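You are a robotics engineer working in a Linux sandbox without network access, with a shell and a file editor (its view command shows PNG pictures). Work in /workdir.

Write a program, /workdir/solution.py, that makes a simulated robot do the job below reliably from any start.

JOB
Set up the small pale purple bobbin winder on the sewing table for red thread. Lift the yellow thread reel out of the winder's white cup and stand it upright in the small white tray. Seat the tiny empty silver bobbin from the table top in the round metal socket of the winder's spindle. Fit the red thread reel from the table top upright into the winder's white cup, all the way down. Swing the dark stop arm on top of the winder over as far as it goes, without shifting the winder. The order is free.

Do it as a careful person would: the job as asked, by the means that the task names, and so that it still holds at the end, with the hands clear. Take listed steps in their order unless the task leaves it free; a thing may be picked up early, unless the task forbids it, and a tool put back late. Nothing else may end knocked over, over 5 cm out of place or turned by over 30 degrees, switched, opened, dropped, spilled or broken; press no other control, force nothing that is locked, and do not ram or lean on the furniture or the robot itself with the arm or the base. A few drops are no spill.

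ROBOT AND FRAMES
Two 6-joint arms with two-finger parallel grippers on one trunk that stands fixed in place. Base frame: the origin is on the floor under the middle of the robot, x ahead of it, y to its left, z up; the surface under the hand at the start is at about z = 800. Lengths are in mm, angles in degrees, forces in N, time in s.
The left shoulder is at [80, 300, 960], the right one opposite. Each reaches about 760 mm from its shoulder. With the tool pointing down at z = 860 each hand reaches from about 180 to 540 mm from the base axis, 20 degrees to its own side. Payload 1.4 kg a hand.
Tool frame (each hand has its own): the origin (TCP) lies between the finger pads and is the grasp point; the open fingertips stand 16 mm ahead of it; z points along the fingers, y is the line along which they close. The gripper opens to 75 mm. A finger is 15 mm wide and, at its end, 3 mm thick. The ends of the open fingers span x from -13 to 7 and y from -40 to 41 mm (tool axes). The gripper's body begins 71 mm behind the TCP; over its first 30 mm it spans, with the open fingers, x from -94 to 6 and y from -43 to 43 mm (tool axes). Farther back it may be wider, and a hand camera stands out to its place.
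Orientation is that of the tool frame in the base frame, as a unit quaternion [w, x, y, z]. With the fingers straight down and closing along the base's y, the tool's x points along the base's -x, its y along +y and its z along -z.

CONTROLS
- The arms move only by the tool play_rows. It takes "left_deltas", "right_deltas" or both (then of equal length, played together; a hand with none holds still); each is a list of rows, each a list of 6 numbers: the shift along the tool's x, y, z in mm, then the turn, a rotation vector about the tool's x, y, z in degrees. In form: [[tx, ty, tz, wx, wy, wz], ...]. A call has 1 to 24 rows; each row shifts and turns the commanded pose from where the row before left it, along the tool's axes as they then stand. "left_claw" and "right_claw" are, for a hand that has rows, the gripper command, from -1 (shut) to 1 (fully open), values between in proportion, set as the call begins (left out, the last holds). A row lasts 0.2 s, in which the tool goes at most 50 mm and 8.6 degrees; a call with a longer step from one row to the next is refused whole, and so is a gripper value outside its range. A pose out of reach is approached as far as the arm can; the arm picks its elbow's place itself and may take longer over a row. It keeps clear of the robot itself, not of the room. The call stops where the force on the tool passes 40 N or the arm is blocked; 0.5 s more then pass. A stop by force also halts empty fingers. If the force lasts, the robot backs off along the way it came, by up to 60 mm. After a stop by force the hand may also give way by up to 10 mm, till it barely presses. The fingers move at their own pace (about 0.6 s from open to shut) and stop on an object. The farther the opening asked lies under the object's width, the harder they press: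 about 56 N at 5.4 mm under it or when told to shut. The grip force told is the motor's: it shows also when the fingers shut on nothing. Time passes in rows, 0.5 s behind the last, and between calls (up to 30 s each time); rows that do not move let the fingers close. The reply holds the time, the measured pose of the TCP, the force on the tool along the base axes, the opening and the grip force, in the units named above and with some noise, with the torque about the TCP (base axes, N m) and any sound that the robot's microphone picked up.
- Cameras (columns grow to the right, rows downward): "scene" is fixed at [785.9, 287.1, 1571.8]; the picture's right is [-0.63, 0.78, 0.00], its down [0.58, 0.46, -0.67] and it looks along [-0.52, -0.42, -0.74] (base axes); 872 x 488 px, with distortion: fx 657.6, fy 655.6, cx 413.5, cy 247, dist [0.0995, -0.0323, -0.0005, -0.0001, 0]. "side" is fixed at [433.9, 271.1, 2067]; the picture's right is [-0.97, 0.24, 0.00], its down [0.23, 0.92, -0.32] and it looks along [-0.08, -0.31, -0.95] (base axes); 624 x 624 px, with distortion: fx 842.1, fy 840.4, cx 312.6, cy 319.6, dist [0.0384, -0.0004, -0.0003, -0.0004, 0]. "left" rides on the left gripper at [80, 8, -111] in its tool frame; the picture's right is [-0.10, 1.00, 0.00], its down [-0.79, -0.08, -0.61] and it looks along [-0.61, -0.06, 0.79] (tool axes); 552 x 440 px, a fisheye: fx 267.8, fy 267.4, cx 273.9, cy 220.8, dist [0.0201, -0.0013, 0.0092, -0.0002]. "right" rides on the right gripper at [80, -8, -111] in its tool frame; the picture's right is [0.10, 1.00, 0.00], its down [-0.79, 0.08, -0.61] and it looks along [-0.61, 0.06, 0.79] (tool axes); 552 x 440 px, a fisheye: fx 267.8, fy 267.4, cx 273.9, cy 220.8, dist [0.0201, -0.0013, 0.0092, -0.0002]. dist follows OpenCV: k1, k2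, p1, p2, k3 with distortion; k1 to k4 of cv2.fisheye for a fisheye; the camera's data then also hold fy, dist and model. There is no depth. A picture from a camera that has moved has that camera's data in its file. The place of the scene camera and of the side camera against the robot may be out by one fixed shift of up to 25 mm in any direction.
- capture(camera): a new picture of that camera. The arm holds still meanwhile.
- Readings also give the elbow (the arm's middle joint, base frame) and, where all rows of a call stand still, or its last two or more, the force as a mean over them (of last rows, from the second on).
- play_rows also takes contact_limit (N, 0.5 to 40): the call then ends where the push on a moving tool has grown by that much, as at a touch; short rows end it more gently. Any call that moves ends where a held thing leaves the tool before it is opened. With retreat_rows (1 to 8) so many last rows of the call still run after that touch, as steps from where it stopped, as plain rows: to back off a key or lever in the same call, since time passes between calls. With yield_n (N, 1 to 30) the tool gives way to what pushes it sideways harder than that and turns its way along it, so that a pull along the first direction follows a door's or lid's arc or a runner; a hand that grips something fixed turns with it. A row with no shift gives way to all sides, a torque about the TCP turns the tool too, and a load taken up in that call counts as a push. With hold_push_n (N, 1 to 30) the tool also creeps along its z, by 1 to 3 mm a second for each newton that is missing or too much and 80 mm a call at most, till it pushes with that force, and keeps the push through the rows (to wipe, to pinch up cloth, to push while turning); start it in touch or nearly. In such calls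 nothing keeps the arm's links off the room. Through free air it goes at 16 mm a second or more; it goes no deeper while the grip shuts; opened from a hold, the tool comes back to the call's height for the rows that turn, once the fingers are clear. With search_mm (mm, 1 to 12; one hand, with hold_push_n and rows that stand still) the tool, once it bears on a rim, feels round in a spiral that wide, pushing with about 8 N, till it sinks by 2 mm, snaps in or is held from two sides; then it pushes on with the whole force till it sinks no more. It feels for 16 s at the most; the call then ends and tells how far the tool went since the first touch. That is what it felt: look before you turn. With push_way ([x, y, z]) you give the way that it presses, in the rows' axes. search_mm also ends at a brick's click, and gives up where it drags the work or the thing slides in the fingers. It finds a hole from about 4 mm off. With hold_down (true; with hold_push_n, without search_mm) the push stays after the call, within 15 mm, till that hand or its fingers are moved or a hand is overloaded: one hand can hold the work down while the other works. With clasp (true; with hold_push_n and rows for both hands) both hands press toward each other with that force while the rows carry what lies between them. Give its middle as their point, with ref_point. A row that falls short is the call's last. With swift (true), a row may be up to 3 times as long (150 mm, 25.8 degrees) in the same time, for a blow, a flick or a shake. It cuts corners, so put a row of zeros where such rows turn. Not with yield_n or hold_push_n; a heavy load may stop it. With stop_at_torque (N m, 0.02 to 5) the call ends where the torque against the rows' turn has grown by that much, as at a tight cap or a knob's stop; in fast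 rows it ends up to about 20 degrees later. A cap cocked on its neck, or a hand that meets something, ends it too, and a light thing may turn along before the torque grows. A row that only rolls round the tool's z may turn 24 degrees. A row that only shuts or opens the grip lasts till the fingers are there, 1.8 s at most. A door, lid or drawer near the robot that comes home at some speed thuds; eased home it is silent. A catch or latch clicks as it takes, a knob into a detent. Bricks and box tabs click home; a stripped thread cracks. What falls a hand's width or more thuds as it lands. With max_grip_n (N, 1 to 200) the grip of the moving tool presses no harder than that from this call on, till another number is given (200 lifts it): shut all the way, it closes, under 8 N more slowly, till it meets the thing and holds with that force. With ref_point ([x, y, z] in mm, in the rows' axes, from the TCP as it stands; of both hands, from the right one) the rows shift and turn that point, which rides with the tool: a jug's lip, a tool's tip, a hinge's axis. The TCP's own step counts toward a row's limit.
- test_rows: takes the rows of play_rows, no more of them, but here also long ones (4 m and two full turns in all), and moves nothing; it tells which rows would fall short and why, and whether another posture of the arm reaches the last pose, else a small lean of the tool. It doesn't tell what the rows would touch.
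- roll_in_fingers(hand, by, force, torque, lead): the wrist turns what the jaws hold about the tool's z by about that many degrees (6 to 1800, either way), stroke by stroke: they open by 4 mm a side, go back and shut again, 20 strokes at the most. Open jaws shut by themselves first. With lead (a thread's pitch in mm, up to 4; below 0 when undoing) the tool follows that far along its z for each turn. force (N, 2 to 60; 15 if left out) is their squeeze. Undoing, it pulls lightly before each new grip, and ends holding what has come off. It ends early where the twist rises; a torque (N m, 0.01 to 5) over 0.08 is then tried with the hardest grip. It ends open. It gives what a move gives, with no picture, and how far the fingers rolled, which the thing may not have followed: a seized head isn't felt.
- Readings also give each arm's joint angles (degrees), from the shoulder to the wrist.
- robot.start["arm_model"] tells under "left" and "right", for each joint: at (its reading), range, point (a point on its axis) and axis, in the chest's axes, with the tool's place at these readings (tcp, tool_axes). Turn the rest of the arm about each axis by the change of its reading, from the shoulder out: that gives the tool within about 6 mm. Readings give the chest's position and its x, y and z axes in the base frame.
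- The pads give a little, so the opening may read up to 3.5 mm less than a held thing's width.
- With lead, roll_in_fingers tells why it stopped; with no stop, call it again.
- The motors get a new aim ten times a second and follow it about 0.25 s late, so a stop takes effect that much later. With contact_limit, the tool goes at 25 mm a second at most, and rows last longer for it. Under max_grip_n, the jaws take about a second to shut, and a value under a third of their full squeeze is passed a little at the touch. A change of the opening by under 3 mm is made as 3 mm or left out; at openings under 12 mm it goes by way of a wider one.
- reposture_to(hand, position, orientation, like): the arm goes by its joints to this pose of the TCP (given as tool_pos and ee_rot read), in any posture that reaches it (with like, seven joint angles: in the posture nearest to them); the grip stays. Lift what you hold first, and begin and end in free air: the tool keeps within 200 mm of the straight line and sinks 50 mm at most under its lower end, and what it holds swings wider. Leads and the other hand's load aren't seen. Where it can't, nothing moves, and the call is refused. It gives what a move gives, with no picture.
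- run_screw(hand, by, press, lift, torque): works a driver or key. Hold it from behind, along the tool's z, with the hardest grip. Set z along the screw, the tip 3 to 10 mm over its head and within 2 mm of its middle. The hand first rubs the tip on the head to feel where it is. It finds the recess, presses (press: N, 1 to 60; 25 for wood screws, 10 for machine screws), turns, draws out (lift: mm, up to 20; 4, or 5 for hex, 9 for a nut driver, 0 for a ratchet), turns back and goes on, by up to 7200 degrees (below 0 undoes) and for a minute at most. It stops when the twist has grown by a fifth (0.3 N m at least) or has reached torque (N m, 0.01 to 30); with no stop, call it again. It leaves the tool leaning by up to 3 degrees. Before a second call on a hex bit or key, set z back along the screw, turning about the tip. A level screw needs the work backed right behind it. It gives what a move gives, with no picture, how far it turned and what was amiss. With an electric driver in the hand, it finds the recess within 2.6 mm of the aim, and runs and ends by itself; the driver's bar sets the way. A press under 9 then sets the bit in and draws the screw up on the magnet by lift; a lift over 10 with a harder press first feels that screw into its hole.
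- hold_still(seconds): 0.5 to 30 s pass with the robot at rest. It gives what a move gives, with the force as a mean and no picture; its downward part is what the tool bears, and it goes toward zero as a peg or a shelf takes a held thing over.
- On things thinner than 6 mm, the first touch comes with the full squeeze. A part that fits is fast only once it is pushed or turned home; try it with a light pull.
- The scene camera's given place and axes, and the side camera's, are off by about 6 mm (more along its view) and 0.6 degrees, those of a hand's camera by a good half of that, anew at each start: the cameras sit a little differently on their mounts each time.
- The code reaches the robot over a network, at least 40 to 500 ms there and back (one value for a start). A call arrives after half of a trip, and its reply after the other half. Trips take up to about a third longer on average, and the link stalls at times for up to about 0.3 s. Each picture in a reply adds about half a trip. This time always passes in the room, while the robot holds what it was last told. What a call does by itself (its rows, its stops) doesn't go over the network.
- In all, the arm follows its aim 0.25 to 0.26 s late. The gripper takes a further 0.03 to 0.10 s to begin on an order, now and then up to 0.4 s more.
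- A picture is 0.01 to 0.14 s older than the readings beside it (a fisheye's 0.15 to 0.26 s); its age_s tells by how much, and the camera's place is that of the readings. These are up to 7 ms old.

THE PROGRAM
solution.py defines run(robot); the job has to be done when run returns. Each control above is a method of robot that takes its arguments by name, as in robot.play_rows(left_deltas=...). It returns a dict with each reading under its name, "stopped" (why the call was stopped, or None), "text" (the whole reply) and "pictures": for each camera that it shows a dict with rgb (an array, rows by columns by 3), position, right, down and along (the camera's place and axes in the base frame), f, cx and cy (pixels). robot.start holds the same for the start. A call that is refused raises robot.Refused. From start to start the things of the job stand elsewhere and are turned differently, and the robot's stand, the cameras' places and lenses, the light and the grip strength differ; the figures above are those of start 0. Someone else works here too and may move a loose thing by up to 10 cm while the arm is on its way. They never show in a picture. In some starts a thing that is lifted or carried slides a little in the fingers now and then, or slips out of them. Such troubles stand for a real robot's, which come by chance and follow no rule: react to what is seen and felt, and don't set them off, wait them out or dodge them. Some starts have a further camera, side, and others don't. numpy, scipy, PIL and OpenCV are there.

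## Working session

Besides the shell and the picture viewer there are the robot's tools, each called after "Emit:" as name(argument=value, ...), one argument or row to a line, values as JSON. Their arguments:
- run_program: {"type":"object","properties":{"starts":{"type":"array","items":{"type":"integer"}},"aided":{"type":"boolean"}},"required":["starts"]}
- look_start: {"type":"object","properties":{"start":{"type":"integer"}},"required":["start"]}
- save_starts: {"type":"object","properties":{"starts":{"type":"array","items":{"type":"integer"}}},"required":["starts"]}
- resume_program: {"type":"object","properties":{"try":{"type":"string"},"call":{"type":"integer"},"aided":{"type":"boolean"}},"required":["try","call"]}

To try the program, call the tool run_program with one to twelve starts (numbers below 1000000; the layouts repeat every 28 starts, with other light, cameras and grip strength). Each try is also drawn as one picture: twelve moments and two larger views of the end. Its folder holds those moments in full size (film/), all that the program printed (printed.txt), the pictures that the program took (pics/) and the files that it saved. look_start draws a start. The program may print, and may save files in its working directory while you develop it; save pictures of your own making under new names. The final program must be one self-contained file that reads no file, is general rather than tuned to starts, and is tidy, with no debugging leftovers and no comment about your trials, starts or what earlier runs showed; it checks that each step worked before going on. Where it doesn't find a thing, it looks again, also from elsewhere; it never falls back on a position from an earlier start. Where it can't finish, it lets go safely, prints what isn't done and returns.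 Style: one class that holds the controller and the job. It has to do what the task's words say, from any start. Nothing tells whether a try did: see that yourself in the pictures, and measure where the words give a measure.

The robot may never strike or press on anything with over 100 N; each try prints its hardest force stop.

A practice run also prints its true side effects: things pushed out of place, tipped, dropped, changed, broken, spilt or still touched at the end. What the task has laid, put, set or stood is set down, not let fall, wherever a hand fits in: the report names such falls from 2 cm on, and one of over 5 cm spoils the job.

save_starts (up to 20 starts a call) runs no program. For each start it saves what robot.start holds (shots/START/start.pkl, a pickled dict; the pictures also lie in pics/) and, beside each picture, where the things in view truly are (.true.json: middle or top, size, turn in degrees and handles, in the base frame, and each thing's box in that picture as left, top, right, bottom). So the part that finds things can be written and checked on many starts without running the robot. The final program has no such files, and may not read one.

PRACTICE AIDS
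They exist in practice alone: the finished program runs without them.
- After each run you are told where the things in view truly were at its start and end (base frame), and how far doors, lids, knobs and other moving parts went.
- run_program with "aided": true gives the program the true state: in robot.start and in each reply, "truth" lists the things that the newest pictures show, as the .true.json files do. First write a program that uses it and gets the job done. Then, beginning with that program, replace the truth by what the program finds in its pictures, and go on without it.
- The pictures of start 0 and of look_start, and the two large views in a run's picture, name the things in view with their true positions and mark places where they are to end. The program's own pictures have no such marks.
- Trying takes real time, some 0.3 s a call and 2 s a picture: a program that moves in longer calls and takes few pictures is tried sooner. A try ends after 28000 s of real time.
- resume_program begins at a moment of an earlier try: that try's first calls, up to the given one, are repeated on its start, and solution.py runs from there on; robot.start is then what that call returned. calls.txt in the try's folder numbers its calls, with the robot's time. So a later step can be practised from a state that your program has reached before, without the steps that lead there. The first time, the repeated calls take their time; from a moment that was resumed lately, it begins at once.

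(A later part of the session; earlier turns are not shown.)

```bash
cd /workdir/dev; cat p2_job.py | head -420
```

```text
# ---------------------------------------------------------------- the job

# Places to look from: reach and heading from the shoulder, height over the table, tilt.
LOOKOUTS = [(300, 0, 160, 15), (380, 15, 185, 15), (420, 27, 185, 15), (440, 42, 185, 15), (480, 22, 140, 38),
            (300, 40, 160, 15), (380, 50, 150, 30), (520, 48, 150, 30), (480, -5, 150, 25), (260, -8, 150, 10)]
RESTS = {"right": (260, 0, 170, 10), "left": (250, -30, 170, 10)}
CARRYING_HEIGHT, REACH = 135.0, 660.0
# How far the hand may pass the table's edge toward the wall; how far a fixture may overhang its foot.
WALL_GAP, OVERHANG = 15.0, 30.0
# How far the pose of a thing that is measured anew may be from the noted one, in shift and in turn.
SPREADS = {"winder": (10, 10, 3, 1, 1, 3), "tray": (10, 10, 1, 0.3, 0.3, 3), "loose": (20, 20, 20, 0.1, 0.1, 0.01),
           "seated": (0.5, 0.5, 1, 10, 10, 0.01), "fallen": (20, 20, 20, 2, 2, 10)}
LEAST_SHARE = {"winder": 0.6, "tray": 0.65, "bobbin": 0.6, "red": 0.42, "yellow": 0.42}

# How each thing is carried. Taking it: its width, the tip's height over its underside, the opening
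# that goes round it, and the heights at which the hand looks on the way down. Setting it in its
# holder: the place there, the height that it comes from, how far its far edge dips, how far out
# it starts, how exactly it is lined up, the step (outward, down) by which it is pressed home, and
# how near the floor it has to be when it is let go.
REEL = dict(width=27.0, tip=30.0, opening=52.0, rises=(45,), dip=0.0, press=(0, 3), down=4.5)
LOADS = {
    "bobbin": SimpleNamespace(width=20.5, tip=6.3, opening=36.0, rises=(45, 18), holder="winder", seat=SOCKET,
                              hover=11.0, dip=8.0, lead=-1.0, across=0.6, press=(2.5, 1), down=2.2),
    "yellow": SimpleNamespace(**REEL, holder="tray", seat=UP * TRAY_FLOOR, hover=8.0, lead=2.0, across=3.0),
    "red": SimpleNamespace(**REEL, holder="winder", seat=CUP, hover=19.0, lead=1.2, across=1.0),
}
# A fallen thing is taken with the fingers at the first of these angles to its axis, and stood down with
# the hand at a tilt that leaves it a small lean. The other angles only serve to lay it elsewhere.
SIDE_ANGLES, RIGHTING_TILT = (55, 128, 110, 90, 72), 45.0
# A way to hold a thing: the tool's pose in the thing's frame, the width there, and the opening.
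Grasp = namedtuple("Grasp", "tool width opening")
STEPS = {"bobbin": "the empty bobbin is not seated in the spindle's socket",
         "yellow": "the yellow reel is not standing in the tray",
         "red": "the red reel is not down in the cup",
         "lever": "the stop arm is not swung over"}


def upright_grasp(name, tilt):
    load = LOADS[name]
    return Grasp(hand_pose((-1.5, 0, load.tip), 0, tilt), load.width, load.opening)


def side_grasps(name):
    """The grasps of a thing on its side: across it at each of the angles, and by its ends."""
    width, height = LOADS[name].width, height_of(name)
    tips = [(4.5 - FINGER[0, 2] * max(0, level(angle)[0]), 0, height / 2 - 3) for angle in SIDE_ANGLES]
    by_ends = pose((-12, 3, height / 2), np.c_[LEFT, UP, AHEAD])
    return [Grasp(hand_pose(tip, 0, angle), width, width + 15) for tip, angle in zip(tips, SIDE_ANGLES)] + [
        Grasp(by_ends, height, height + 18)]


class Job:
    def __init__(self, robot):
        self.robot, self.reading = robot, robot.start
        self.hands = {side: self.new_hand(side) for side in ("right", "left")}
        self.hand = self.hands["left"]
        self.undone = list(STEPS)
        self.held = self.grasp = self.grip = None
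        self.wall = self.room = self.bare = None

    def new_hand(self, side):
        """All that is known of an arm: as told by the robot, and as it proves to be."""
        arm = arm_of(self.reading, side)
        mount = inverse(self.told_pose(side)) @ eye_of(self.reading["pictures"][side])
        return SimpleNamespace(side=side, told=arm, arm=arm, mount=mount, gain=None, aim=arm["rest"],
                               sag=np.zeros(6), friction=FRICTION, places={})

    @property
    def places(self):
        """The poses of the things, as the working hand has measured them."""
        return self.hand.places

    # ------------------------------------------------------------ readings

    def told_pose(self, side):
        w, x, y, z = self.reading[side + "_ee_rot"]
        return pose(self.reading[side + "_tool_pos"], Rotation.from_quat([x, y, z, w]).as_matrix())

    def angles(self):
        rounded = np.array(self.reading[self.hand.side + "_joint angles"])[JOINTS]
        return rounded + joint_step(self.hand.told, rounded, self.told_pose(self.hand.side), damping=0.05)[0]

    def tool(self):
        return forward(self.hand.arm, self.angles())[0]

    def width(self):
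        return self.reading[self.hand.side + "_width"]

    # ------------------------------------------------------------ moving

    def play(self, aims, rest=1, **options):
        """Leads the arm's aim through these joint angles and waits some rows. False if stopped."""
        hand, rows = self.hand, []
        frame = forward(hand.told, hand.aim)[0]
        for hand.aim in aims:
            step = step_between(frame, forward(hand.told, hand.aim)[0])
            count = int(max(np.linalg.norm(step[:3]) / 48, np.linalg.norm(step[3:]) / 8.4)) + 1
            for _ in range(count):
                rows.append((step.reshape(2, 3) @ frame[:3, :3] / count).ravel().tolist())
                frame = nudged(frame, step / count)
        rows += [[0.0] * 6] * rest
        for first in range(0, len(rows), 24):
            self.reading = self.robot.play_rows(**{hand.side + "_deltas": rows[first:first + 24]}, **options)
            if self.reading["stopped"]:
                hand.aim = self.angles()
                return False
        return True

    def follow(self, path, learn=True):
        """Moves through joint angles, aiming beyond each by the joint's sag and friction.

        In free air, what is missing at the end teaches both.
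        """
        hand, path = self.hand, np.vstack([self.angles(), path])
        steps = np.diff(path, axis=0)
        ways = np.clip(steps / 0.1, -1, 1)
        aims = path[1:] + hand.sag + ways * hand.friction
        if not self.play([aims[0] - steps[0], *aims] if len(aims) > 1 else aims):
            return False
        if learn:
            missing = np.clip(path[-1] - self.angles(), -0.6, 0.6)
            hand.sag = hand.sag + 0.35 * missing
            hand.friction = np.clip(hand.friction + 0.2 * missing * ways[-1], 0, 1.5)
        return True

    def glide(self, *targets, pace=30.0, learn=True):
        """Moves in straight lines through tool poses, so many mm a row."""
        path, frame = [self.angles()], self.tool()
        for target in targets:
            step = step_between(frame, target)
            count = int(max(np.linalg.norm(step[:3]) / pace, np.linalg.norm(step[3:]) / 5)) + 1
            for share in np.linspace(0, 1, count + 1)[1:]:
                angles = solve_joints(self.hand.arm, nudged(frame, share * step), path[-1])
                if angles is not None:
                    path.append(angles)
            if angles is None:
                return False
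            frame = target
        return self.follow(path[1:], learn)

    def joints_for(self, shift, joints):
        """The change of a few joints that shifts the tool; friction keeps the others still."""
        change = np.zeros(6)
        change[joints] = np.linalg.lstsq(forward(self.hand.arm, self.angles())[1][:3, joints], shift, rcond=None)[0]
        return change

    def lower(self, depth):
        """Sinks by the shoulder alone, which keeps the hand true to its line."""
        shares = np.linspace(0, 1, int(depth / 6) + 2)[1:, None]
        return self.follow(self.angles() + shares * self.joints_for(-UP * depth, [1]), learn=False)

    def press(self, shift):
        """Shifts the aim further, whether or not the hand has followed it so far."""
        return self.play([self.hand.aim + self.joints_for(shift, [0, 1, 2])])

    def rise(self, height):
        return self.glide(shifted(self.tool(), UP * height), pace=8)

    def settle(self, target, across=1.5, upright=2.0):
        """Brings the tool to a pose, correcting till it is within so many mm across and in height."""
        for _ in range(14):
            miss = step_between(self.tool(), target)
            if np.linalg.norm(miss[:3]) > 5 or np.linalg.norm(miss[3:]) > 2:
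                moved = self.glide(target, pace=8)
            elif np.hypot(*miss[:2]) > across or abs(miss[2]) > upright:
                moved = self.follow([self.angles() + self.joints_for(miss[:3] * [1, 1, abs(miss[2]) > upright], [0, 1, 3])])
            else:
                return True
            if not moved:
                break
        return False

    def outward(self, point):
        """The heading from the shoulder to a point."""
        return bearing(point - self.hand.arm["points"][0])

    def can_reach(self, target):
        seed = np.array([self.outward(target[:3, 3]), 40, 70, 40, 90, 0])
        return solve_joints(self.hand.arm, target, seed) is not None

    def overhead(self, frame):
        """The pose above this one at carrying height, drawn back as far as the arm's reach demands."""
        tip = apply(frame, TIP)
        high = shifted(frame, UP * max(0, TABLE + CARRYING_HEIGHT - tip[2]))
        drawn_back = (shifted(high, -back * level(self.outward(tip))) for back in range(0, 200, 10))
        return next((target for target in drawn_back if self.can_reach(target)), frame)

    def travel(self, target):
        """Goes to a pose, over the top of all that stands on the table unless it is close by."""
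        if np.hypot(*step_between(self.tool(), target)[:2]) < 15:
            return self.glide(target, pace=15)
        return self.glide(self.overhead(self.tool()), self.overhead(target), target)

    def go_to_lookout(self, reach, heading, height, tilt):
        shoulder = self.hand.arm["points"][0]
        heading *= -np.sign(shoulder[1])
        target = hand_pose([*shoulder[:2], TABLE + height] + reach * level(heading), heading, tilt)
        return (self.room is None or self.clearance(target, 75) > 10) and self.travel(target)

    def set_jaws(self, opening):
        self.play([], rest=4, **{self.hand.side + "_claw": float(np.clip(opening / 38 - 1, -1, 1))})

    def change_to(self, side):
        """Draws the working hand back to its own side and goes on with the other."""
        self.go_to_lookout(*RESTS[self.hand.side])
        self.hand = self.hands[side]

    # ------------------------------------------------------------ seeing

    def picture(self):
        self.play([], rest=1)
        return self.robot.capture(camera=self.hand.side)["pictures"][self.hand.side]

    def look(self):
        picture, tool = self.picture(), self.tool()
        view = view_of(picture, tool @ self.hand.mount, self.hand.gain)
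        return covered(view, [apply(tool, solid) for solid in gripper_solids(self.width())])

    def adjust_camera(self):
        """Balances the colours on the table, and finds the camera's true place from the fingers."""
        hand, picture = self.hand, self.picture()
        view = view_of(picture, self.tool() @ hand.mount, 1.0)
        below = apply(self.tool(), TIP) * [1, 1, 0] + box_points((0, -90, TABLE), (120, 90, TABLE), 12)
        gain = WOOD / np.median(sample(view["rgb"], project(view, below)[None])[0], axis=0)
        view, rows = view_of(picture, hand.mount, gain), finger_outline(self.width())
        start = scan_outline(view, lambda eye: rows, np.eye(4), grid((AHEAD, 8, 1), (LEFT, 8, 1), (UP, 8, 2)))
        fit = fit_outline(view, lambda eye: rows, start, (5, 5, 5, 0.4, 0.4, 0.4), expected=np.eye(4))
        if fit.share > 0.6:
            hand.mount, hand.gain = inverse(fit.frame) @ hand.mount, gain
        return fit.share > 0.6

    def calibrate(self):
        """Learns the arm's true joint zeros from views of the winder, and takes stock of the table."""
        hand, views, sightings = self.hand, [], []
        for lookout in LOOKOUTS:
            if self.go_to_lookout(*lookout) and (hand.gain is not None or self.adjust_camera()):
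                views.append((self.angles(), self.look()))
                frame = spot_winder(views[-1][1]).frame
                if frame is not None:
                    sightings.append((self.angles(), inverse(views[-1][1]["eye"]) @ frame))
            if len(sightings) >= 4 and len(views) >= 5:
                break
        if len(sightings) < 3:
            return False
        seen = forward(hand.told, sightings[-1][0])[0] @ hand.mount @ sightings[-1][1]
        guess = standing([*seen[:2, 3], TABLE], bearing(seen[:3, 0]))
        hand.arm, self.places["winder"] = calibrated(hand.told, hand.mount, sightings, guess)
        views = [{**view, "eye": forward(hand.arm, angles)[0] @ hand.mount} for angles, view in views]
        for name in ("yellow", "tray", "red", "bobbin"):
            self.note(name, best_of(self.spot(view, name) for view in views))
        if self.room is None:
            self.wall, self.room, self.bare = table_map([self.without(view, self.places) for view in views])
        return True

    def without(self, view, names):
        """The view with these things hidden, and what the hand holds."""
        solids = [apply(self.places[name], box_points(middle - half, middle + half))
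                  for name in names for middle, half in boxes_of(name)]
        return covered(view, solids + ([solid_of(self.held, self.tool() @ self.grip)] if self.held else []), margin=4)

    def depth_of(self, name, frame):
        """How deep a thing at this pose is sunk in the socket or the cup."""
        local = apply(inverse(self.places["winder"]), frame[:3, 3])
        return max([0] + [rim - local[2] for middle, rim in ((SOCKET, SOCKET_RIM), (CUP, CUP_RIM))
                          if name in LOADS and np.hypot(*(local - middle)[:2]) < 10])

    def guesses(self, view, name):
        """Poses near which a thing may be, each with the view to try it in and how far to seek round it.

        A load may stand or lie on the table, in the tray or on the winder.
        """
        if name in ("red", "yellow"):
            yield view, standing(apply(self.places["winder"], CUP)), 4
        shoulders = np.array([hand.arm["points"][0] for hand in self.hands.values()])
        for base, height in ((None, 0), ("tray", TRAY_FLOOR), ("winder", BODY_TOP)):
            if base is not None and not (name in LOADS and base in self.places):
                continue
            where = self.without(view, set(self.places) - {name, base})
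            for point in patches(where, name, TABLE + height):
                if np.hypot(*(shoulders - point).T[:2]).min() > REACH or base and (
                        gap_to(point[None], base, self.places[base]) > 12):
                    continue
                if name == "tray":
                    yield from ((where, standing(point, yaw), 24) for yaw in range(-90, 90, 10))
                else:
                    yield where, standing(point), 14
                    yield from ((where, lying(name, point, yaw), 12) for yaw in range(0, 180, 15))

    def spot(self, view, name):
        """The best fit of a thing anywhere in the picture."""
        view, fits = self.without(view, []), []
        if name == "winder":
            return spot_winder(view)
        for where, guess, far in self.guesses(view, name):
            outline = sunk(KINDS[name][0], self.depth_of(name, guess))
            start = scan_outline(where, outline, guess, grid((AHEAD, far, 2), (LEFT, far, 2)))
            turning = 10 if name == "tray" or is_fallen(guess) else 0.01
            fit = fit_outline(where, outline, start, (20, 20, 0.5, 0.1, 0.1, turning))
            if fit.share > LEAST_SHARE[name] and fit.count >= 30 and shows_colour(where, name, fit.frame) and not (
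                    name == "bobbin" and self.depth_of(name, fit.frame)):
                fits.append(fit)
        return best_of(fits)

    def note(self, name, fit):
        if fit.count:
            self.places[name] = standing(fit.frame[:3, 3], bearing(fit.frame[:3, 0])) if lean_of(
                fit.frame) < 45 else fit.frame
        return fit.count > 0

    def find(self, name):
        """Looks for a thing from where the hand is, then from one lookout after the other till it is sure."""
        if name != "winder":
            self.places.pop(name, None)
        best = self.spot(self.look(), name)
        for lookout in LOOKOUTS:
            if best.share < LEAST_SHARE[name] + 0.2 and self.go_to_lookout(*lookout):
                best = best_of([best, self.spot(self.look(), name)])
        return self.note(name, best)

    def track(self, view, name, far=10):
        """Measures a thing anew near its noted place. False if it is not there."""
        noted, view = self.places[name], self.without(view, [])
        depth = self.depth_of(name, noted)
        outline = sunk(KINDS[name][0], depth)
        state = "fallen" if is_fallen(noted) else "seated" if name == "bobbin" and depth > 0 else "loose"
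        start = scan_outline(view, outline, noted, grid((AHEAD, far, 1), (LEFT, far, 1)))
        fit = fit_outline(view, outline, start, SPREADS.get(name, SPREADS[state]), expected=noted)
        if fit.share < LEAST_SHARE[name] or fit.count < 20 or not shows_colour(view, name, fit.frame):
            return False
        self.places[name] = fit.frame
        return True

    def still_held(self):
        return self.width() > self.grasp.width - 6

    def track_held(self, view, far):
        """Measures how the held thing sits in the fingers, which keep it in their middle."""
        tool, outline = self.tool(), KINDS[self.held][0]
        hand = standing(apply(tool, TIP), bearing(np.cross(tool[:3, 1], UP)))
        view, noted = {**view, "eye": inverse(hand) @ view["eye"]}, inverse(hand) @ tool @ self.grip
        start = scan_outline(view, outline, noted, grid((UP, far, 0.5)))
        fit = fit_outline(view, outline, start, (0.7, 0.01, 3, 0.01, 1, 0.01), (3, 2, 1.5), noted)
        if fit.share > 0.5 and fit.count > 15:
            self.grip = inverse(tool) @ hand @ fit.frame

    def lever_angle(self, view):
        """How far the stop arm is swung. None if it is not made out."""
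        winder = self.places["winder"]
        fit = best_of(fit_outline(view, lever_outline, lever_at(winder, angle), (0.2, 0.2, 0.2, 0.01, 0.01, 10))
                      for angle in range(0, 40, 4))
        return -bearing((inverse(winder) @ fit.frame)[:3, 0]) if fit.share > 0.55 and fit.count > 10 else None

    # ------------------------------------------------------------ planning

    def home_of(self, name):
        """Where the middle of a thing's underside is to end."""
        return apply(self.places[LOADS[name].holder], LOADS[name].seat)

    def clearance(self, tool, opening, but=None):
        """The least gap between the hand and the wall, the fixtures and the things, or its body and the table."""
        camera = self.hand.mount[:3, 3] + box_points((-18,) * 3, (18,) * 3, 3)
        local = np.vstack(gripper_solids(opening) + [camera])
        points = apply(tool, local)
        gaps = [gap_to(points, name, frame) for name, frame in self.places.items() if name != but]
        return min(*gaps, points[local[:, 2] < -40, 2].min() - TABLE, points[:, 1].min() - self.wall + WALL_GAP,
                   cell_values(self.room, points).min() - OVERHANG)

    def gets_at(self, name, frame, grasp, gap):
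        """Whether the hand reaches a thing at this pose with this grasp, and keeps a gap to all else."""
        tool = frame @ grasp.tool
        return (apply(tool, np.vstack(gripper_solids(grasp.opening)))[:, 2].min() > solid_of(name, frame)[:, 2].min()
                and self.clearance(tool, grasp.opening, name) > gap
                and all(self.can_reach(shifted(tool, UP * rise)) for rise in (0, 45)))

    def facing(self, name, point, grasp, gap, dip=0.0):
        """The thing upright on a point, turned so that the hand gets at it from as near behind as can be."""
        frames = (pose(point, turn(UP * (self.outward(point) + swing)) @ turn(LEFT * dip))
                  for swing in (0, 8, -8, 16, -16, 25, -25, 35, -35, 50, -50))
        return next((frame for frame in frames if self.gets_at(name, frame, grasp, gap)), None)

    def rolled(self, name, frame, grasp, gap):
        """The lying thing, with its frame flipped and rolled so that the hand gets at it."""
        flips = np.eye(4), pose(UP * height_of(name), turn(AHEAD * 180))
        frames = (frame @ flip @ pose(axes=turn(UP * roll))
                  for roll in (0, 12, -12, 22, -22, 38, -38) for flip in flips)
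        return next((frame for frame in frames if self.gets_at(name, frame, grasp, gap)), None)

    def plan(self, name, goal, dip=0.0):
        """The frame of a standing thing and the grasp by which it can be brought to a goal, or None."""
        for gap, tilt in itertools.product((12, 6, 2), (38, 44, 32, 50, 26, 57)):
            grasp = upright_grasp(name, tilt)
            frame = self.facing(name, self.places[name][:3, 3], grasp, gap)
            if frame is not None and self.facing(name, goal, grasp, 2, dip) is not None:
                return frame, grasp
        return None

    def free_spots(self, name, near):
        """Some places on the bare table that are well clear of all else, the nearest first."""
        spots = CELLS[::10, ::10].reshape(-1, 3) + UP * TABLE
        spots = spots[(cell_values(self.bare, spots) > 50) & (cell_values(self.room, spots) > 90)]
        spots = spots[np.linalg.norm(spots - self.hands["right"].arm["points"][0], axis=1) < 540]
        others = [(other, frame) for other, frame in self.places.items() if other != name]
        return list(itertools.islice((spot for spot in spots[np.argsort(np.linalg.norm(spots - near, axis=1))]
                                      if all(gap_to(spot[None], *other) > 60 for other in others)), 0, 60, 3))

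    def resting_place(self, name, grasp, near):
        """Where a thing in this grasp can be set on the table: upright if the grasp allows it, or else
        lying so that it can be stood up from there. None if there is no such place."""
        angle, righting = 180 - lean_of(grasp.tool), side_grasps(name)[0]
        if angle < 60:
            frames = (self.facing(name, spot, grasp, 4, max(0, angle - RIGHTING_TILT))
                      for spot in self.free_spots(name, near))
        else:
            near = self.hand.arm["points"][0] + 300 * AHEAD
            laid = (lying(name, spot, yaw) for spot in self.free_spots(name, near) for yaw in range(0, 180, 30))
            frames = (self.rolled(name, frame, grasp, 8) for frame in laid
                      if self.rolled(name, frame, righting, 15) is not None)
        return next((frame for frame in frames if frame is not None), None)
```

```bash
cd /workdir/dev; sed -n 420,700p p2_job.py; echo ------; cat shim.py; cat f_fetch.py; cat tail.py; cat lib.py; cat sm.sh st.sh
```

```text
        return next((frame for frame in frames if frame is not None), None)

    # ------------------------------------------------------------ handling

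    def pick(self, name, frame, grasp):
        """Takes a thing, measuring it again at each stage of the way down."""
        self.places[name], rises, sightings = frame, LOADS[name].rises, []

        def above(rise):
            return shifted(self.places[name] @ grasp.tool, UP * rise)

        self.set_jaws(grasp.opening)
        self.travel(above(rises[0]))
        for rise in (*rises, 0, 0):
            there = self.settle(above(rise), *((2, 3) if rise else (1.2, 0.9)))
            view = self.look()
            if not there or not self.track(view, name, 8 if sightings else 24):
                del self.places[name]
                return False
            sightings.append((view["eye"][:3, 3], self.places[name][:3, 3]))
            axes = (self.places[name] if is_fallen(frame) else frame)[:3, :3]
            self.places[name] = pose(crossing(sightings, frame[2, 3]), axes)
        self.set_jaws(0)
        taken = self.places.pop(name)
        if abs(self.width() - grasp.width) > 5:
            self.set_jaws(grasp.opening)
            return False
        self.held, self.grasp, self.grip = name, grasp, inverse(self.tool()) @ taken
        self.grip[1, 3] -= middle_of(name, self.grip)[1]
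        self.rise(25)
        return self.still_held()

    def release(self):
        """Takes the push off the held thing, lets go of it and lifts the hand clear."""
        self.held = None
        self.follow([self.angles()], learn=False)
        self.set_jaws(self.grasp.width + 10)
        self.rise(45)

    def insert(self, name, frame):
        """Lowers the held thing into its holder, turned as in the frame. True once it is seen to be down.

        The bobbin goes in with its far edge first, and is slid outward till the socket's wall stops it.
        """
        load, way = LOADS[name], level(bearing(frame[:3, 0]))

        def above(rise):
            return pose(self.home_of(name) + UP * rise + load.lead * way, frame[:3, :3]) @ inverse(self.grip)

        def measure(far=0):
            view = self.look()
            if far:
                self.track_held(view, far)
            return self.still_held() and self.track(view, load.holder, 12)

        if not (self.travel(above(load.hover + 22)) and measure(8)):
            return False
        for _ in range(4):
            self.settle(above(load.hover), load.across, 1.5)
            if not measure():
                return False
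            if np.hypot(*step_between(self.tool(), above(load.hover))[:2]) < load.across + 0.2:
                break
        self.lower(load.hover + 3)
        for slack in (0, 1, 1, 1):
            if not measure():
                return False
            if (self.tool() @ self.grip)[2, 3] < self.home_of(name)[2] + load.down + slack:
                return True
            self.press(load.press[0] * way - load.press[1] * UP)
        return False

    def put(self, name):
        """Sets the held thing in its holder, which is sought anew after each failure."""
        load = LOADS[name]
        self.track_held(self.look(), 4)
        for _ in range(3):
            frame = self.facing(name, self.home_of(name), self.grasp, 2, load.dip)
            if frame is None:
                return False
            if self.insert(name, frame):
                self.release()
                self.places[name] = standing(self.home_of(name))
                return True
            self.glide(self.overhead(self.tool()), pace=10)
            if not (self.still_held() and (self.track(self.look(), load.holder) or self.find(load.holder))):
                return False
        return False

    def free_hand(self):
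        """Sets what the hand may still hold on a free spot of the table."""
        name = self.held
        frame = self.resting_place(name, self.grasp, self.tool()[:3, 3]) if name and self.still_held() else None
        if frame is not None:
            self.travel(shifted(frame @ inverse(self.grip), UP * 30))
            if self.still_held():
                self.settle(shifted(frame @ inverse(self.grip), UP * 8), 3, 2)
                self.lower(15)
                self.release()
                self.places[name] = frame if is_fallen(frame) else standing(frame[:3, 3])
        if name and not self.still_held():
            self.held = None

    def move_out(self, name):
        """Brings a thing to the open table, and a fallen one a stage nearer to standing. False if it can't."""
        noted = self.places[name]
        if is_fallen(noted):
            grasps, turned = side_grasps(name), lambda grasp, gap: self.rolled(name, noted, grasp, gap)
        else:
            grasps = [upright_grasp(name, tilt) for tilt in (38, 44, 32, 50)]
            turned = lambda grasp, gap: self.facing(name, noted[:3, 3], grasp, gap)
        for gap, grasp in itertools.product((6, 1), grasps):
            frame = turned(grasp, gap)
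            if frame is not None and self.resting_place(name, grasp, noted[:3, 3]) is not None:
                self.pick(name, frame, grasp)
                self.free_hand()
                return True
        return False

    def fetch(self, name):
        """Has the left hand bring a thing to where the right hand gets at it. False if it can't."""
        self.change_to("left")
        tried = ("winder" in self.places or self.calibrate()) and self.find(name) and self.move_out(name)
        self.change_to("right")
        self.places.pop(name, None)
        return tried

    def tamp(self):
        """Strokes a bobbin that hangs on the socket's rim down into it, with the shut fingers."""
        heading = self.outward(self.home_of("bobbin"))

        def above(rise):
            return hand_pose(self.home_of("bobbin") + UP * (BOBBIN_HEIGHT + rise) - 4 * level(heading), heading, 36)

        self.set_jaws(0)
        if self.travel(above(25)) and self.track(self.look(), "winder") and self.settle(above(8)):
            self.lower(10)
            for way in (0, 120, 240):
                self.press(3 * level(heading + way))
        self.rise(45)

    def carry(self, name):
        """Brings a thing to its holder. One that has fallen over or is out of reach is first moved."""
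        load = LOADS[name]
        for _ in range(8):
            if self.held or not all(thing in self.places or self.find(thing) for thing in (load.holder, name)):
                return
            if name == "bobbin" and self.depth_of(name, self.places[name]):
                self.tamp()
                return
            fallen = is_fallen(self.places[name])
            plan = None if fallen else self.plan(name, self.home_of(name), load.dip)
            if plan is None:
                if not (fallen and self.move_out(name) or self.fetch(name)):
                    return
            elif self.pick(name, *plan) and self.put(name):
                return
            self.free_hand()

    def swing_lever(self):
        """Pushes the stop arm over with the shut fingers, in steps that shrink, till it gives no more."""
        heading = bearing(self.places["winder"][:3, 0]) - 12
        way = level(heading + 90)

        def beside(angle, rise):
            return hand_pose(apply(lever_at(self.places["winder"], angle), (-54, -22, rise - 1.5)), heading, 36)

        def measure():
            view = self.look()
            return self.lever_angle(view) if self.track(view, "winder", 12) else None

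        self.set_jaws(0)
        self.travel(beside(0, 45))
        angle = measure()
        if angle is None:
            return
        self.settle(beside(angle, 0))
        self.glide(shifted(self.tool(), 6 * way), pace=4, learn=False)
        aimed = self.tool()[:3, 3] @ way
        for _ in range(16):
            seen = measure()
            at_stop = seen is not None and LEVER_TRAVEL - 3 < seen < angle + 0.5
            if at_stop or aimed - self.tool()[:3, 3] @ way > 8:
                break
            angle, step = (angle, 2.5) if seen is None else (seen, np.clip(0.7 * (LEVER_TRAVEL - 2 - seen), 2.5, 8))
            aimed += step
            self.press(way * step)
        self.glide(shifted(self.tool(), -8 * way), pace=4, learn=False)
        self.rise(45)

    # ------------------------------------------------------------ checking

    def is_home(self, name):
        """Whether a thing's noted place is in its holder."""
        load = LOADS[name]
        if name not in self.places or load.holder not in self.places:
            return False
        off = np.abs(apply(inverse(self.places[load.holder]), self.places[name][:3, 3]) - load.seat)
        limits = {"bobbin": (3, 3, 2.5), "red": (7, 7, 5), "yellow": (*TRAY_HALF - 10, 6)}[name]
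        return (off < limits).all() and lean_of(self.places[name]) < 8

    def inspect(self, step):
        """Takes a close look at the result of a step."""
        holder = "winder" if step == "lever" else LOADS[step].holder
        for _ in range(2):
            if holder not in self.places and not self.find(holder):
                return False
            point = apply(self.places[holder], PIVOT + LEVER_MIDDLE) if step == "lever" else self.home_of(step)
            self.travel(self.overhead(hand_pose(point, self.outward(point), 36)))
            view = self.look()
            if self.track(view, holder, 12):
                break
            self.find(holder)
        else:
            return False
        if step == "lever":
            angle = self.lever_angle(view)
            return angle is not None and angle > LEVER_TRAVEL - 1.2
        self.places[step] = standing(self.home_of(step))
        if step == "bobbin":
            gap, face = socket_shades(view, self.places["winder"])
            if gap < 0.4:
                return gap < face / 2 and self.track(view, step, 0) and self.is_home(step)
        elif self.track(view, step, 16 if step == "yellow" else 2):
            return self.is_home(step)
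        del self.places[step]
        return False

    def work(self):
        """Does the steps, checking each, and then checks them all once more."""
        for _ in range(2):
            for step in list(self.undone):
                for _ in range(3):
                    if step == "lever":
                        self.swing_lever()
                    elif step != "red" or "yellow" not in self.undone:
                        self.carry(step)
                    if self.inspect(step):
                        self.undone.remove(step)
                        break
            self.undone = [step for step in STEPS if step in self.undone or not self.inspect(step)]
            if not self.undone:
                break

    def run(self):
        try:
            self.change_to("right")
            if self.calibrate():
                self.work()
            else:
                print("The winder was not found.")
            self.go_to_lookout(*RESTS["right"])
        except self.robot.Refused as refusal:
            print("A move was refused:", refusal)
            self.free_hand()
        for step in self.undone:
            print("Not done:", STEPS[step])
------


import pickle, time, traceback
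np.set_printoptions(precision=1, suppress=True, linewidth=200)
LAST = [None]; _fit = fit_outline
def fit_outline(*a, **k):
    r = _fit(*a, **k); LAST[0] = (round(float(r[1]), 2), r[2]); return r
class Spy:
    def __init__(s, robot):
        s.r = robot; s.start = robot.start; s.Refused = robot.Refused; s.job = None; s.calls = []; s.n = 0
    def __getattr__(s, k):
        f = getattr(s.r, k)
        def g(**kw):
            r = f(**kw); s.n += 1
            if k == 'play_rows' and r['stopped']: s.job.say('STOPPED', r['stopped'], force=True)
            if k == 'play_rows' and 'heard' in r['text'].lower() + str(r.keys()): s.job.say('SOUND', [l for l in r['text'].split('\n') if 'heard' in l.lower()])
            s.last = r
            return r
        return g
def traced(name, force=False):
    def f(s, *a, **k):
        s.say('>', name, *[x for x in a if isinstance(x, (str, float, int))]); r = getattr(Job, name)(s, *a, **k)
        s.say('<', name, *[x for x in a if isinstance(x, str)], r, force=force and r is False); return r
    return f
class Dev(Job):
    def __init__(s, robot):
        spy = Spy(robot); spy.job = s; s.log = []; s.moves = []; s.lines = []; s.truth = None
        super().__init__(spy)
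    def say(s, *a, force=False):
        line = ' '.join(str(np.round(x, 2)) if isinstance(x, (float, np.floating)) else str(x) for x in a)
        s.lines.append(f"[{s.robot.n} v{len(s.log) - 1} t{s.reading['t']:.0f}] " + line)
        if force: print(s.lines[-1])
    def picture(s):
        p = super().picture(); s.truth = s.robot.last.get('truth')
        s.log.append(dict(p=dict(p), side=s.hand.side, q=s.angles(), tool=s.tool(), mount=s.hand.mount, gain=s.hand.gain, width=s.width(), truth=s.truth,
                          places=dict(s.places), held=s.held, grip=s.grip, n=s.robot.n, force=s.reading[s.hand.side + '_force']))
        return p
    def follow(s, path, learn=True):
        q0 = s.angles(); tr = np.c_[s.hand.sag, s.hand.friction]; a0 = s.hand.aim
        ok = super().follow(path, learn)
        s.moves.append(dict(q0=q0, path=np.array(path), q=s.angles(), aim=s.hand.aim, aim0=a0, trail=tr, learn=learn, side=s.hand.side, force=s.reading[s.hand.side + '_force'], n=s.robot.n))
        return ok
    def settle(s, target, *a, **k):
        n = len(s.moves); ok = super().settle(target, *a, **k)
        if not ok or len(s.moves) - n > 5: s.say('settle', len(s.moves) - n, step_between(target, s.tool()), ok)
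        return ok
    def true(s, name):
        T = s.truth or []; cup = [t for t in T if t['name'] == 'winder reel cup' and 'top' in t]
        if cup: s.origin = np.array(cup[0]['top']) - CUP
        me = apply(inverse(s.places[LOADS[name].holder]), (s.tool() @ s.grip if s.held == name else s.places[name])[:3, 3]) - LOADS[name].seat
        c = [t for t in T if t['name'] == {'bobbin': 'empty bobbin'}.get(name, 'thread reel') and 'centre' in t]
        if not c or not hasattr(s, 'origin') or name == 'yellow': return f'me {me}'
        t = min(c, key=lambda t: np.linalg.norm(t['centre'][:2] - s.origin[:2] - LOADS[name].seat[:2] - me[:2]))
        return f"me {me} true {np.r_[t['centre'][:2], t['foot_top_z'][0]] - s.origin - LOADS[name].seat} tilt {t['tilt']}"
    def track(s, view, name, *a):
        old = s.places[name]; ok = super().track(view, name, *a)
        s.say('track', name, ok, s.places[name][:3, 3], step_between(old, s.places[name])[:3], s.fit, 'lean %.0f' % lean_of(s.places[name]) if name == 'bobbin' else '', s.true(s.held) if s.held else '')
        return ok
    def track_held(s, view, far):
        old = s.grip; super().track_held(view, far); T = s.tool(); a = inverse(T @ old) @ T @ s.grip
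        s.say('held', s.held, 'w', s.width(), step_between(np.eye(4), a)[[0, 2, 4]], s.fit, 'tip', apply(inverse(s.grip), TIP))
    def spot(s, view, name):
        ok = super().spot(view, name); s.say('spot', name, ok, s.places[name][:3, 3] if ok else ''); return ok
    def plan(s, name, *a):
        r = super().plan(name, *a); s.say('plan', name, s.hand.side, np.array(r) if r else None); return r
    def lever_angle(s, view):
        a = super().lever_angle(view)
        t = [t for t in s.truth or [] if 'stop arm' in t['name']]
        s.say('lever', a, apply(inverse(s.places['winder']), apply(s.tool(), TIP)), s.reading[s.hand.side + '_force'], {k: v for k, v in t[0].items() if k == 'now'} if t else '')
        return a
    def calibrate(s):
        r = super().calibrate(); s.say('cal', r, s.hand.told['rest'] - s.hand.arm['rest'], s.wall); return r
    pick = traced('pick', True); put = traced('put', True); inspect = traced('inspect', True); find = traced('find', True); fetch = traced('fetch')
    free_hand = traced('free_hand'); set_down = traced('set_down'); swing_lever = traced('swing_lever'); release = traced('release')
    @property
    def fit(s): return LAST[0]
    def save(s):
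        pickle.dump(dict(log=s.log, moves=s.moves, hands={k: vars(h) for k, h in s.hands.items()}, room=s.room, wall=s.wall, bare=s.bare), open('log.pkl', 'wb'))
        open('say.txt', 'w').write('\n'.join(s.lines) + '\n')
def run(robot):
    j = Dev(robot)
    try: j.run()
    finally: j.save()


_plan = Dev.plan; USED = []
def plan(s, name, *a):
    if name == 'bobbin' and not USED:
        USED.append(1); return None
    return _plan(s, name, *a)
Dev.plan = plan


def run(robot):
    Job(robot).run()
import pickle, sys
for f in ('p1_helpers','p2_job'): exec(open(f'/workdir/dev/{f}.py').read())
np.set_printoptions(precision=2, suppress=True, linewidth=200)
import glob
def load(run):
    p=glob.glob(f'/workdir/runs/{run}*/log.pkl')[0] if '/' not in run else run
    return pickle.load(open(p,'rb'))
def view(L,i,cover=True):
    l=L['log'][i]; H=L['hands'][l['side']]; T=forward(H['arm'],l['q'])[0]
    V=view_of(l['p'],T@H['mount'],H['gain'])
    if cover: V=covered(V,[apply(T,s) for s in gripper_solids(l['width'])])
    return V,T,l
def crop(V,centre,half=60,k=5,marks=(),hid=True,gamma=1.0):
    c=project(V,np.array(centre,float)) if len(centre)==3 else np.array(centre)
    x0,y0=int(c[0])-half,int(c[1])-half
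    im=np.clip(255*(np.clip(V['rgb'],0,255)/255)**gamma,0,255).astype(np.uint8)[...,::-1].copy()
    M=np.array([[k,0,-k*x0+ (k-1)/2],[0,k,-k*y0+(k-1)/2]],float)
    o=cv2.warpAffine(im,M,(2*half*k,2*half*k),flags=cv2.INTER_CUBIC)
    if hid:
        h=cv2.warpAffine(V['hidden'],M,(2*half*k,2*half*k),flags=cv2.INTER_NEAREST)
        o[cv2.morphologyEx(h,cv2.MORPH_GRADIENT,np.ones((2,2)))>0]=(255,0,255)
    for px,col in marks:
        for p in np.atleast_2d(px):
            if len(p)==0: continue
            q=M@np.r_[p,1]; cv2.circle(o,(int(round(q[0])),int(round(q[1]))),1,col,-1)
    return o
def outl(V,name,frame,col=(0,255,0)):
    o=KINDS[name][0] if isinstance(name,str) else name
    return (lay_out(V,o,frame)[1],col)
def sheet(ims,cols=3,name='m.png'):
    h=max(i.shape[0] for i in ims); w=max(i.shape[1] for i in ims)
    ims=[cv2.copyMakeBorder(i,0,h-i.shape[0]+2,0,w-i.shape[1]+2,cv2.BORDER_CONSTANT) for i in ims]
    while len(ims)%cols: ims.append(0*ims[0])
    cv2.imwrite('/workdir/dev/'+name,np.vstack([np.hstack(ims[i:i+cols]) for i in range(0,len(ims),cols)]))
#!/bin/sh
# short view of a say.txt
grep -v -E '^\S+ \S+ \S+ (spot|>)' /workdir/runs/$1*/say.txt | grep -E "${2:-.}" | sed -E 's/ +/ /g; s/\[ /[/g' | cut -c1-140
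#!/bin/sh
# per start: large in-hand changes, number of looks per put, bobbin's last states
for d in /workdir/runs/$1_start*; do python - "$d" <<'P'
import re,sys
L=open(sys.argv[1]+'/say.txt').read().split('\n'); out=[]; n=0; last=[]
for l in L:
    m=re.search(r'held (\w+) w ([\d.]+) \[([^]]*)\] \(([\d.]+)',l)
    if m:
        v=[float(x) for x in m[3].split()]
        if abs(v[0])>1.8 or abs(v[1])>1.8 or abs(v[2])>3 or float(m[4])<0.5: out.append(f'HELD {m[1]} {v} {m[4]}')
    if '> put' in l: n=0; last=[]
    if 'me [' in l: n+=1; last.append(re.search(r'me \[([^]]*)\]',l)[1].split()[2])
    m=re.search(r'< put (\w+) (\w+)',l)
    if m: out.append(f'{m[1][0]}:'+','.join(last))
    if re.search(r'fetch|free_hand|> find|settle',l) and '<' not in l: out.append(re.sub(r' +',' ',l.split('] ',1)[1])[:45])
print(sys.argv[1].split('start')[-1],' '.join(out))
P
done
```

```bash
cd /workdir/dev; cat w9.py; cat w3.py; cat cov.py
```

```text
from lib import *
import time
rows=pickle.load(open('insp.pkl','rb'))
S=np.array([socket_shades(r['V'],r['W']) for r in rows]); e=np.array([not r['said'] or (r['run']=='018_start29' and r['i']<100) for r in rows])
print('empty',S[e].T); print('full gap',np.sort(S[~e][:,0])[-5:],'face',np.sort(S[~e][:,1])[:4])
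class R: start=pickle.load(open('/workdir/shots/0/start.pkl','rb'))
print(R.start['arm_model']['right']['range'])
L=load('018_start29'); j=Job(R); j.hand=j.hands['right']; j.hand.arm=L['hands']['right']['arm']; j.hand.mount=L['hands']['right']['mount']; j.room,j.wall,j.bare=L['room'],L['wall'],L['bare']
j.places.update(L['log'][32]['places']); print(list(j.places))
for i in range(32,43):
    V,T,l=view(L,i); t=time.time(); f=j.spot(V,'red')
    print(i, None if not f.count else (middle_of('red',f.frame),round(lean_of(f.frame)),round(bearing(f.frame[:3,2]))), round(f.share,2),f.count,round(time.time()-t,1))
from lib import *
import time
class R: start=pickle.load(open('/workdir/shots/0/start.pkl','rb'))
for run in sys.argv[1:]:
    L=load(run)
    j=Job(R); j.hand.arm=L['hands']['right']['arm']; j.hand.mount=L['hands']['right']['mount']
    first=next(l for l in L['log'] if 'winder' in l['places'])
    out=[]
    for i in range(1,6):
        V,T,l=view(L,i); o=''
        for name in ('yellow','tray','red','bobbin'):
            j.places.clear(); j.places.update(first['places']); ref=j.places.pop(name,None)
            ok=j.spot(V,name)
            o+=name[0] if ok and (ref is None or np.linalg.norm((j.places[name]-ref)[:3,3])<8) else '!' if ok else '.'
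        out.append(o)
    print(run,out)
from lib import *
class R: start=pickle.load(open('/workdir/shots/0/start.pkl','rb'))
L=load(sys.argv[1]); name=sys.argv[2]
j=Job(R); j.room,j.wall,j.bare=L['room'],L['wall'],L['bare']
first=next(l for l in L['log'] if 'winder' in l['places'])
P={k:v for k,v in first['places'].items() if k!=name}
for h in j.hands.values(): h.places=dict(P)
j.hands['right'].arm=L['hands']['right']['arm']
print({k:v[:3,3].round() for k,v in P.items()}, j.wall)
ys=np.arange(280,-101,-20) if name=='bobbin' else np.arange(-140,-481,-20)
print('    '+''.join(f'{y:5d}' for y in ys[::1]))
for x in range(700,279,-30):
    row=''
    for y in ys:
        p=np.array([x,y,800.])
        if min(gap_to(p[None]+UP*5,k,f) for k,f in P.items())<12 or cell_values(j.room,p[None])[0]<12: row+='    #'; continue
        j.hand=j.hands['right']
        pl=None
        for gap,tilt in itertools.product((2,),(38, 44, 32, 50, 26, 57)):
            if j.heading_for(name,p,tilt,gap) is not None: pl=tilt;break
        if pl: row+=f'{pl:5d}'; continue
        j.hand=j.hands['left']
        ok=any(j.heading_for(name,p,t,2) is not None for t in (38,44,32,50,26,57))
        row+='    L' if ok else '    .'
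    print(f'{x:4d}'+row)
```

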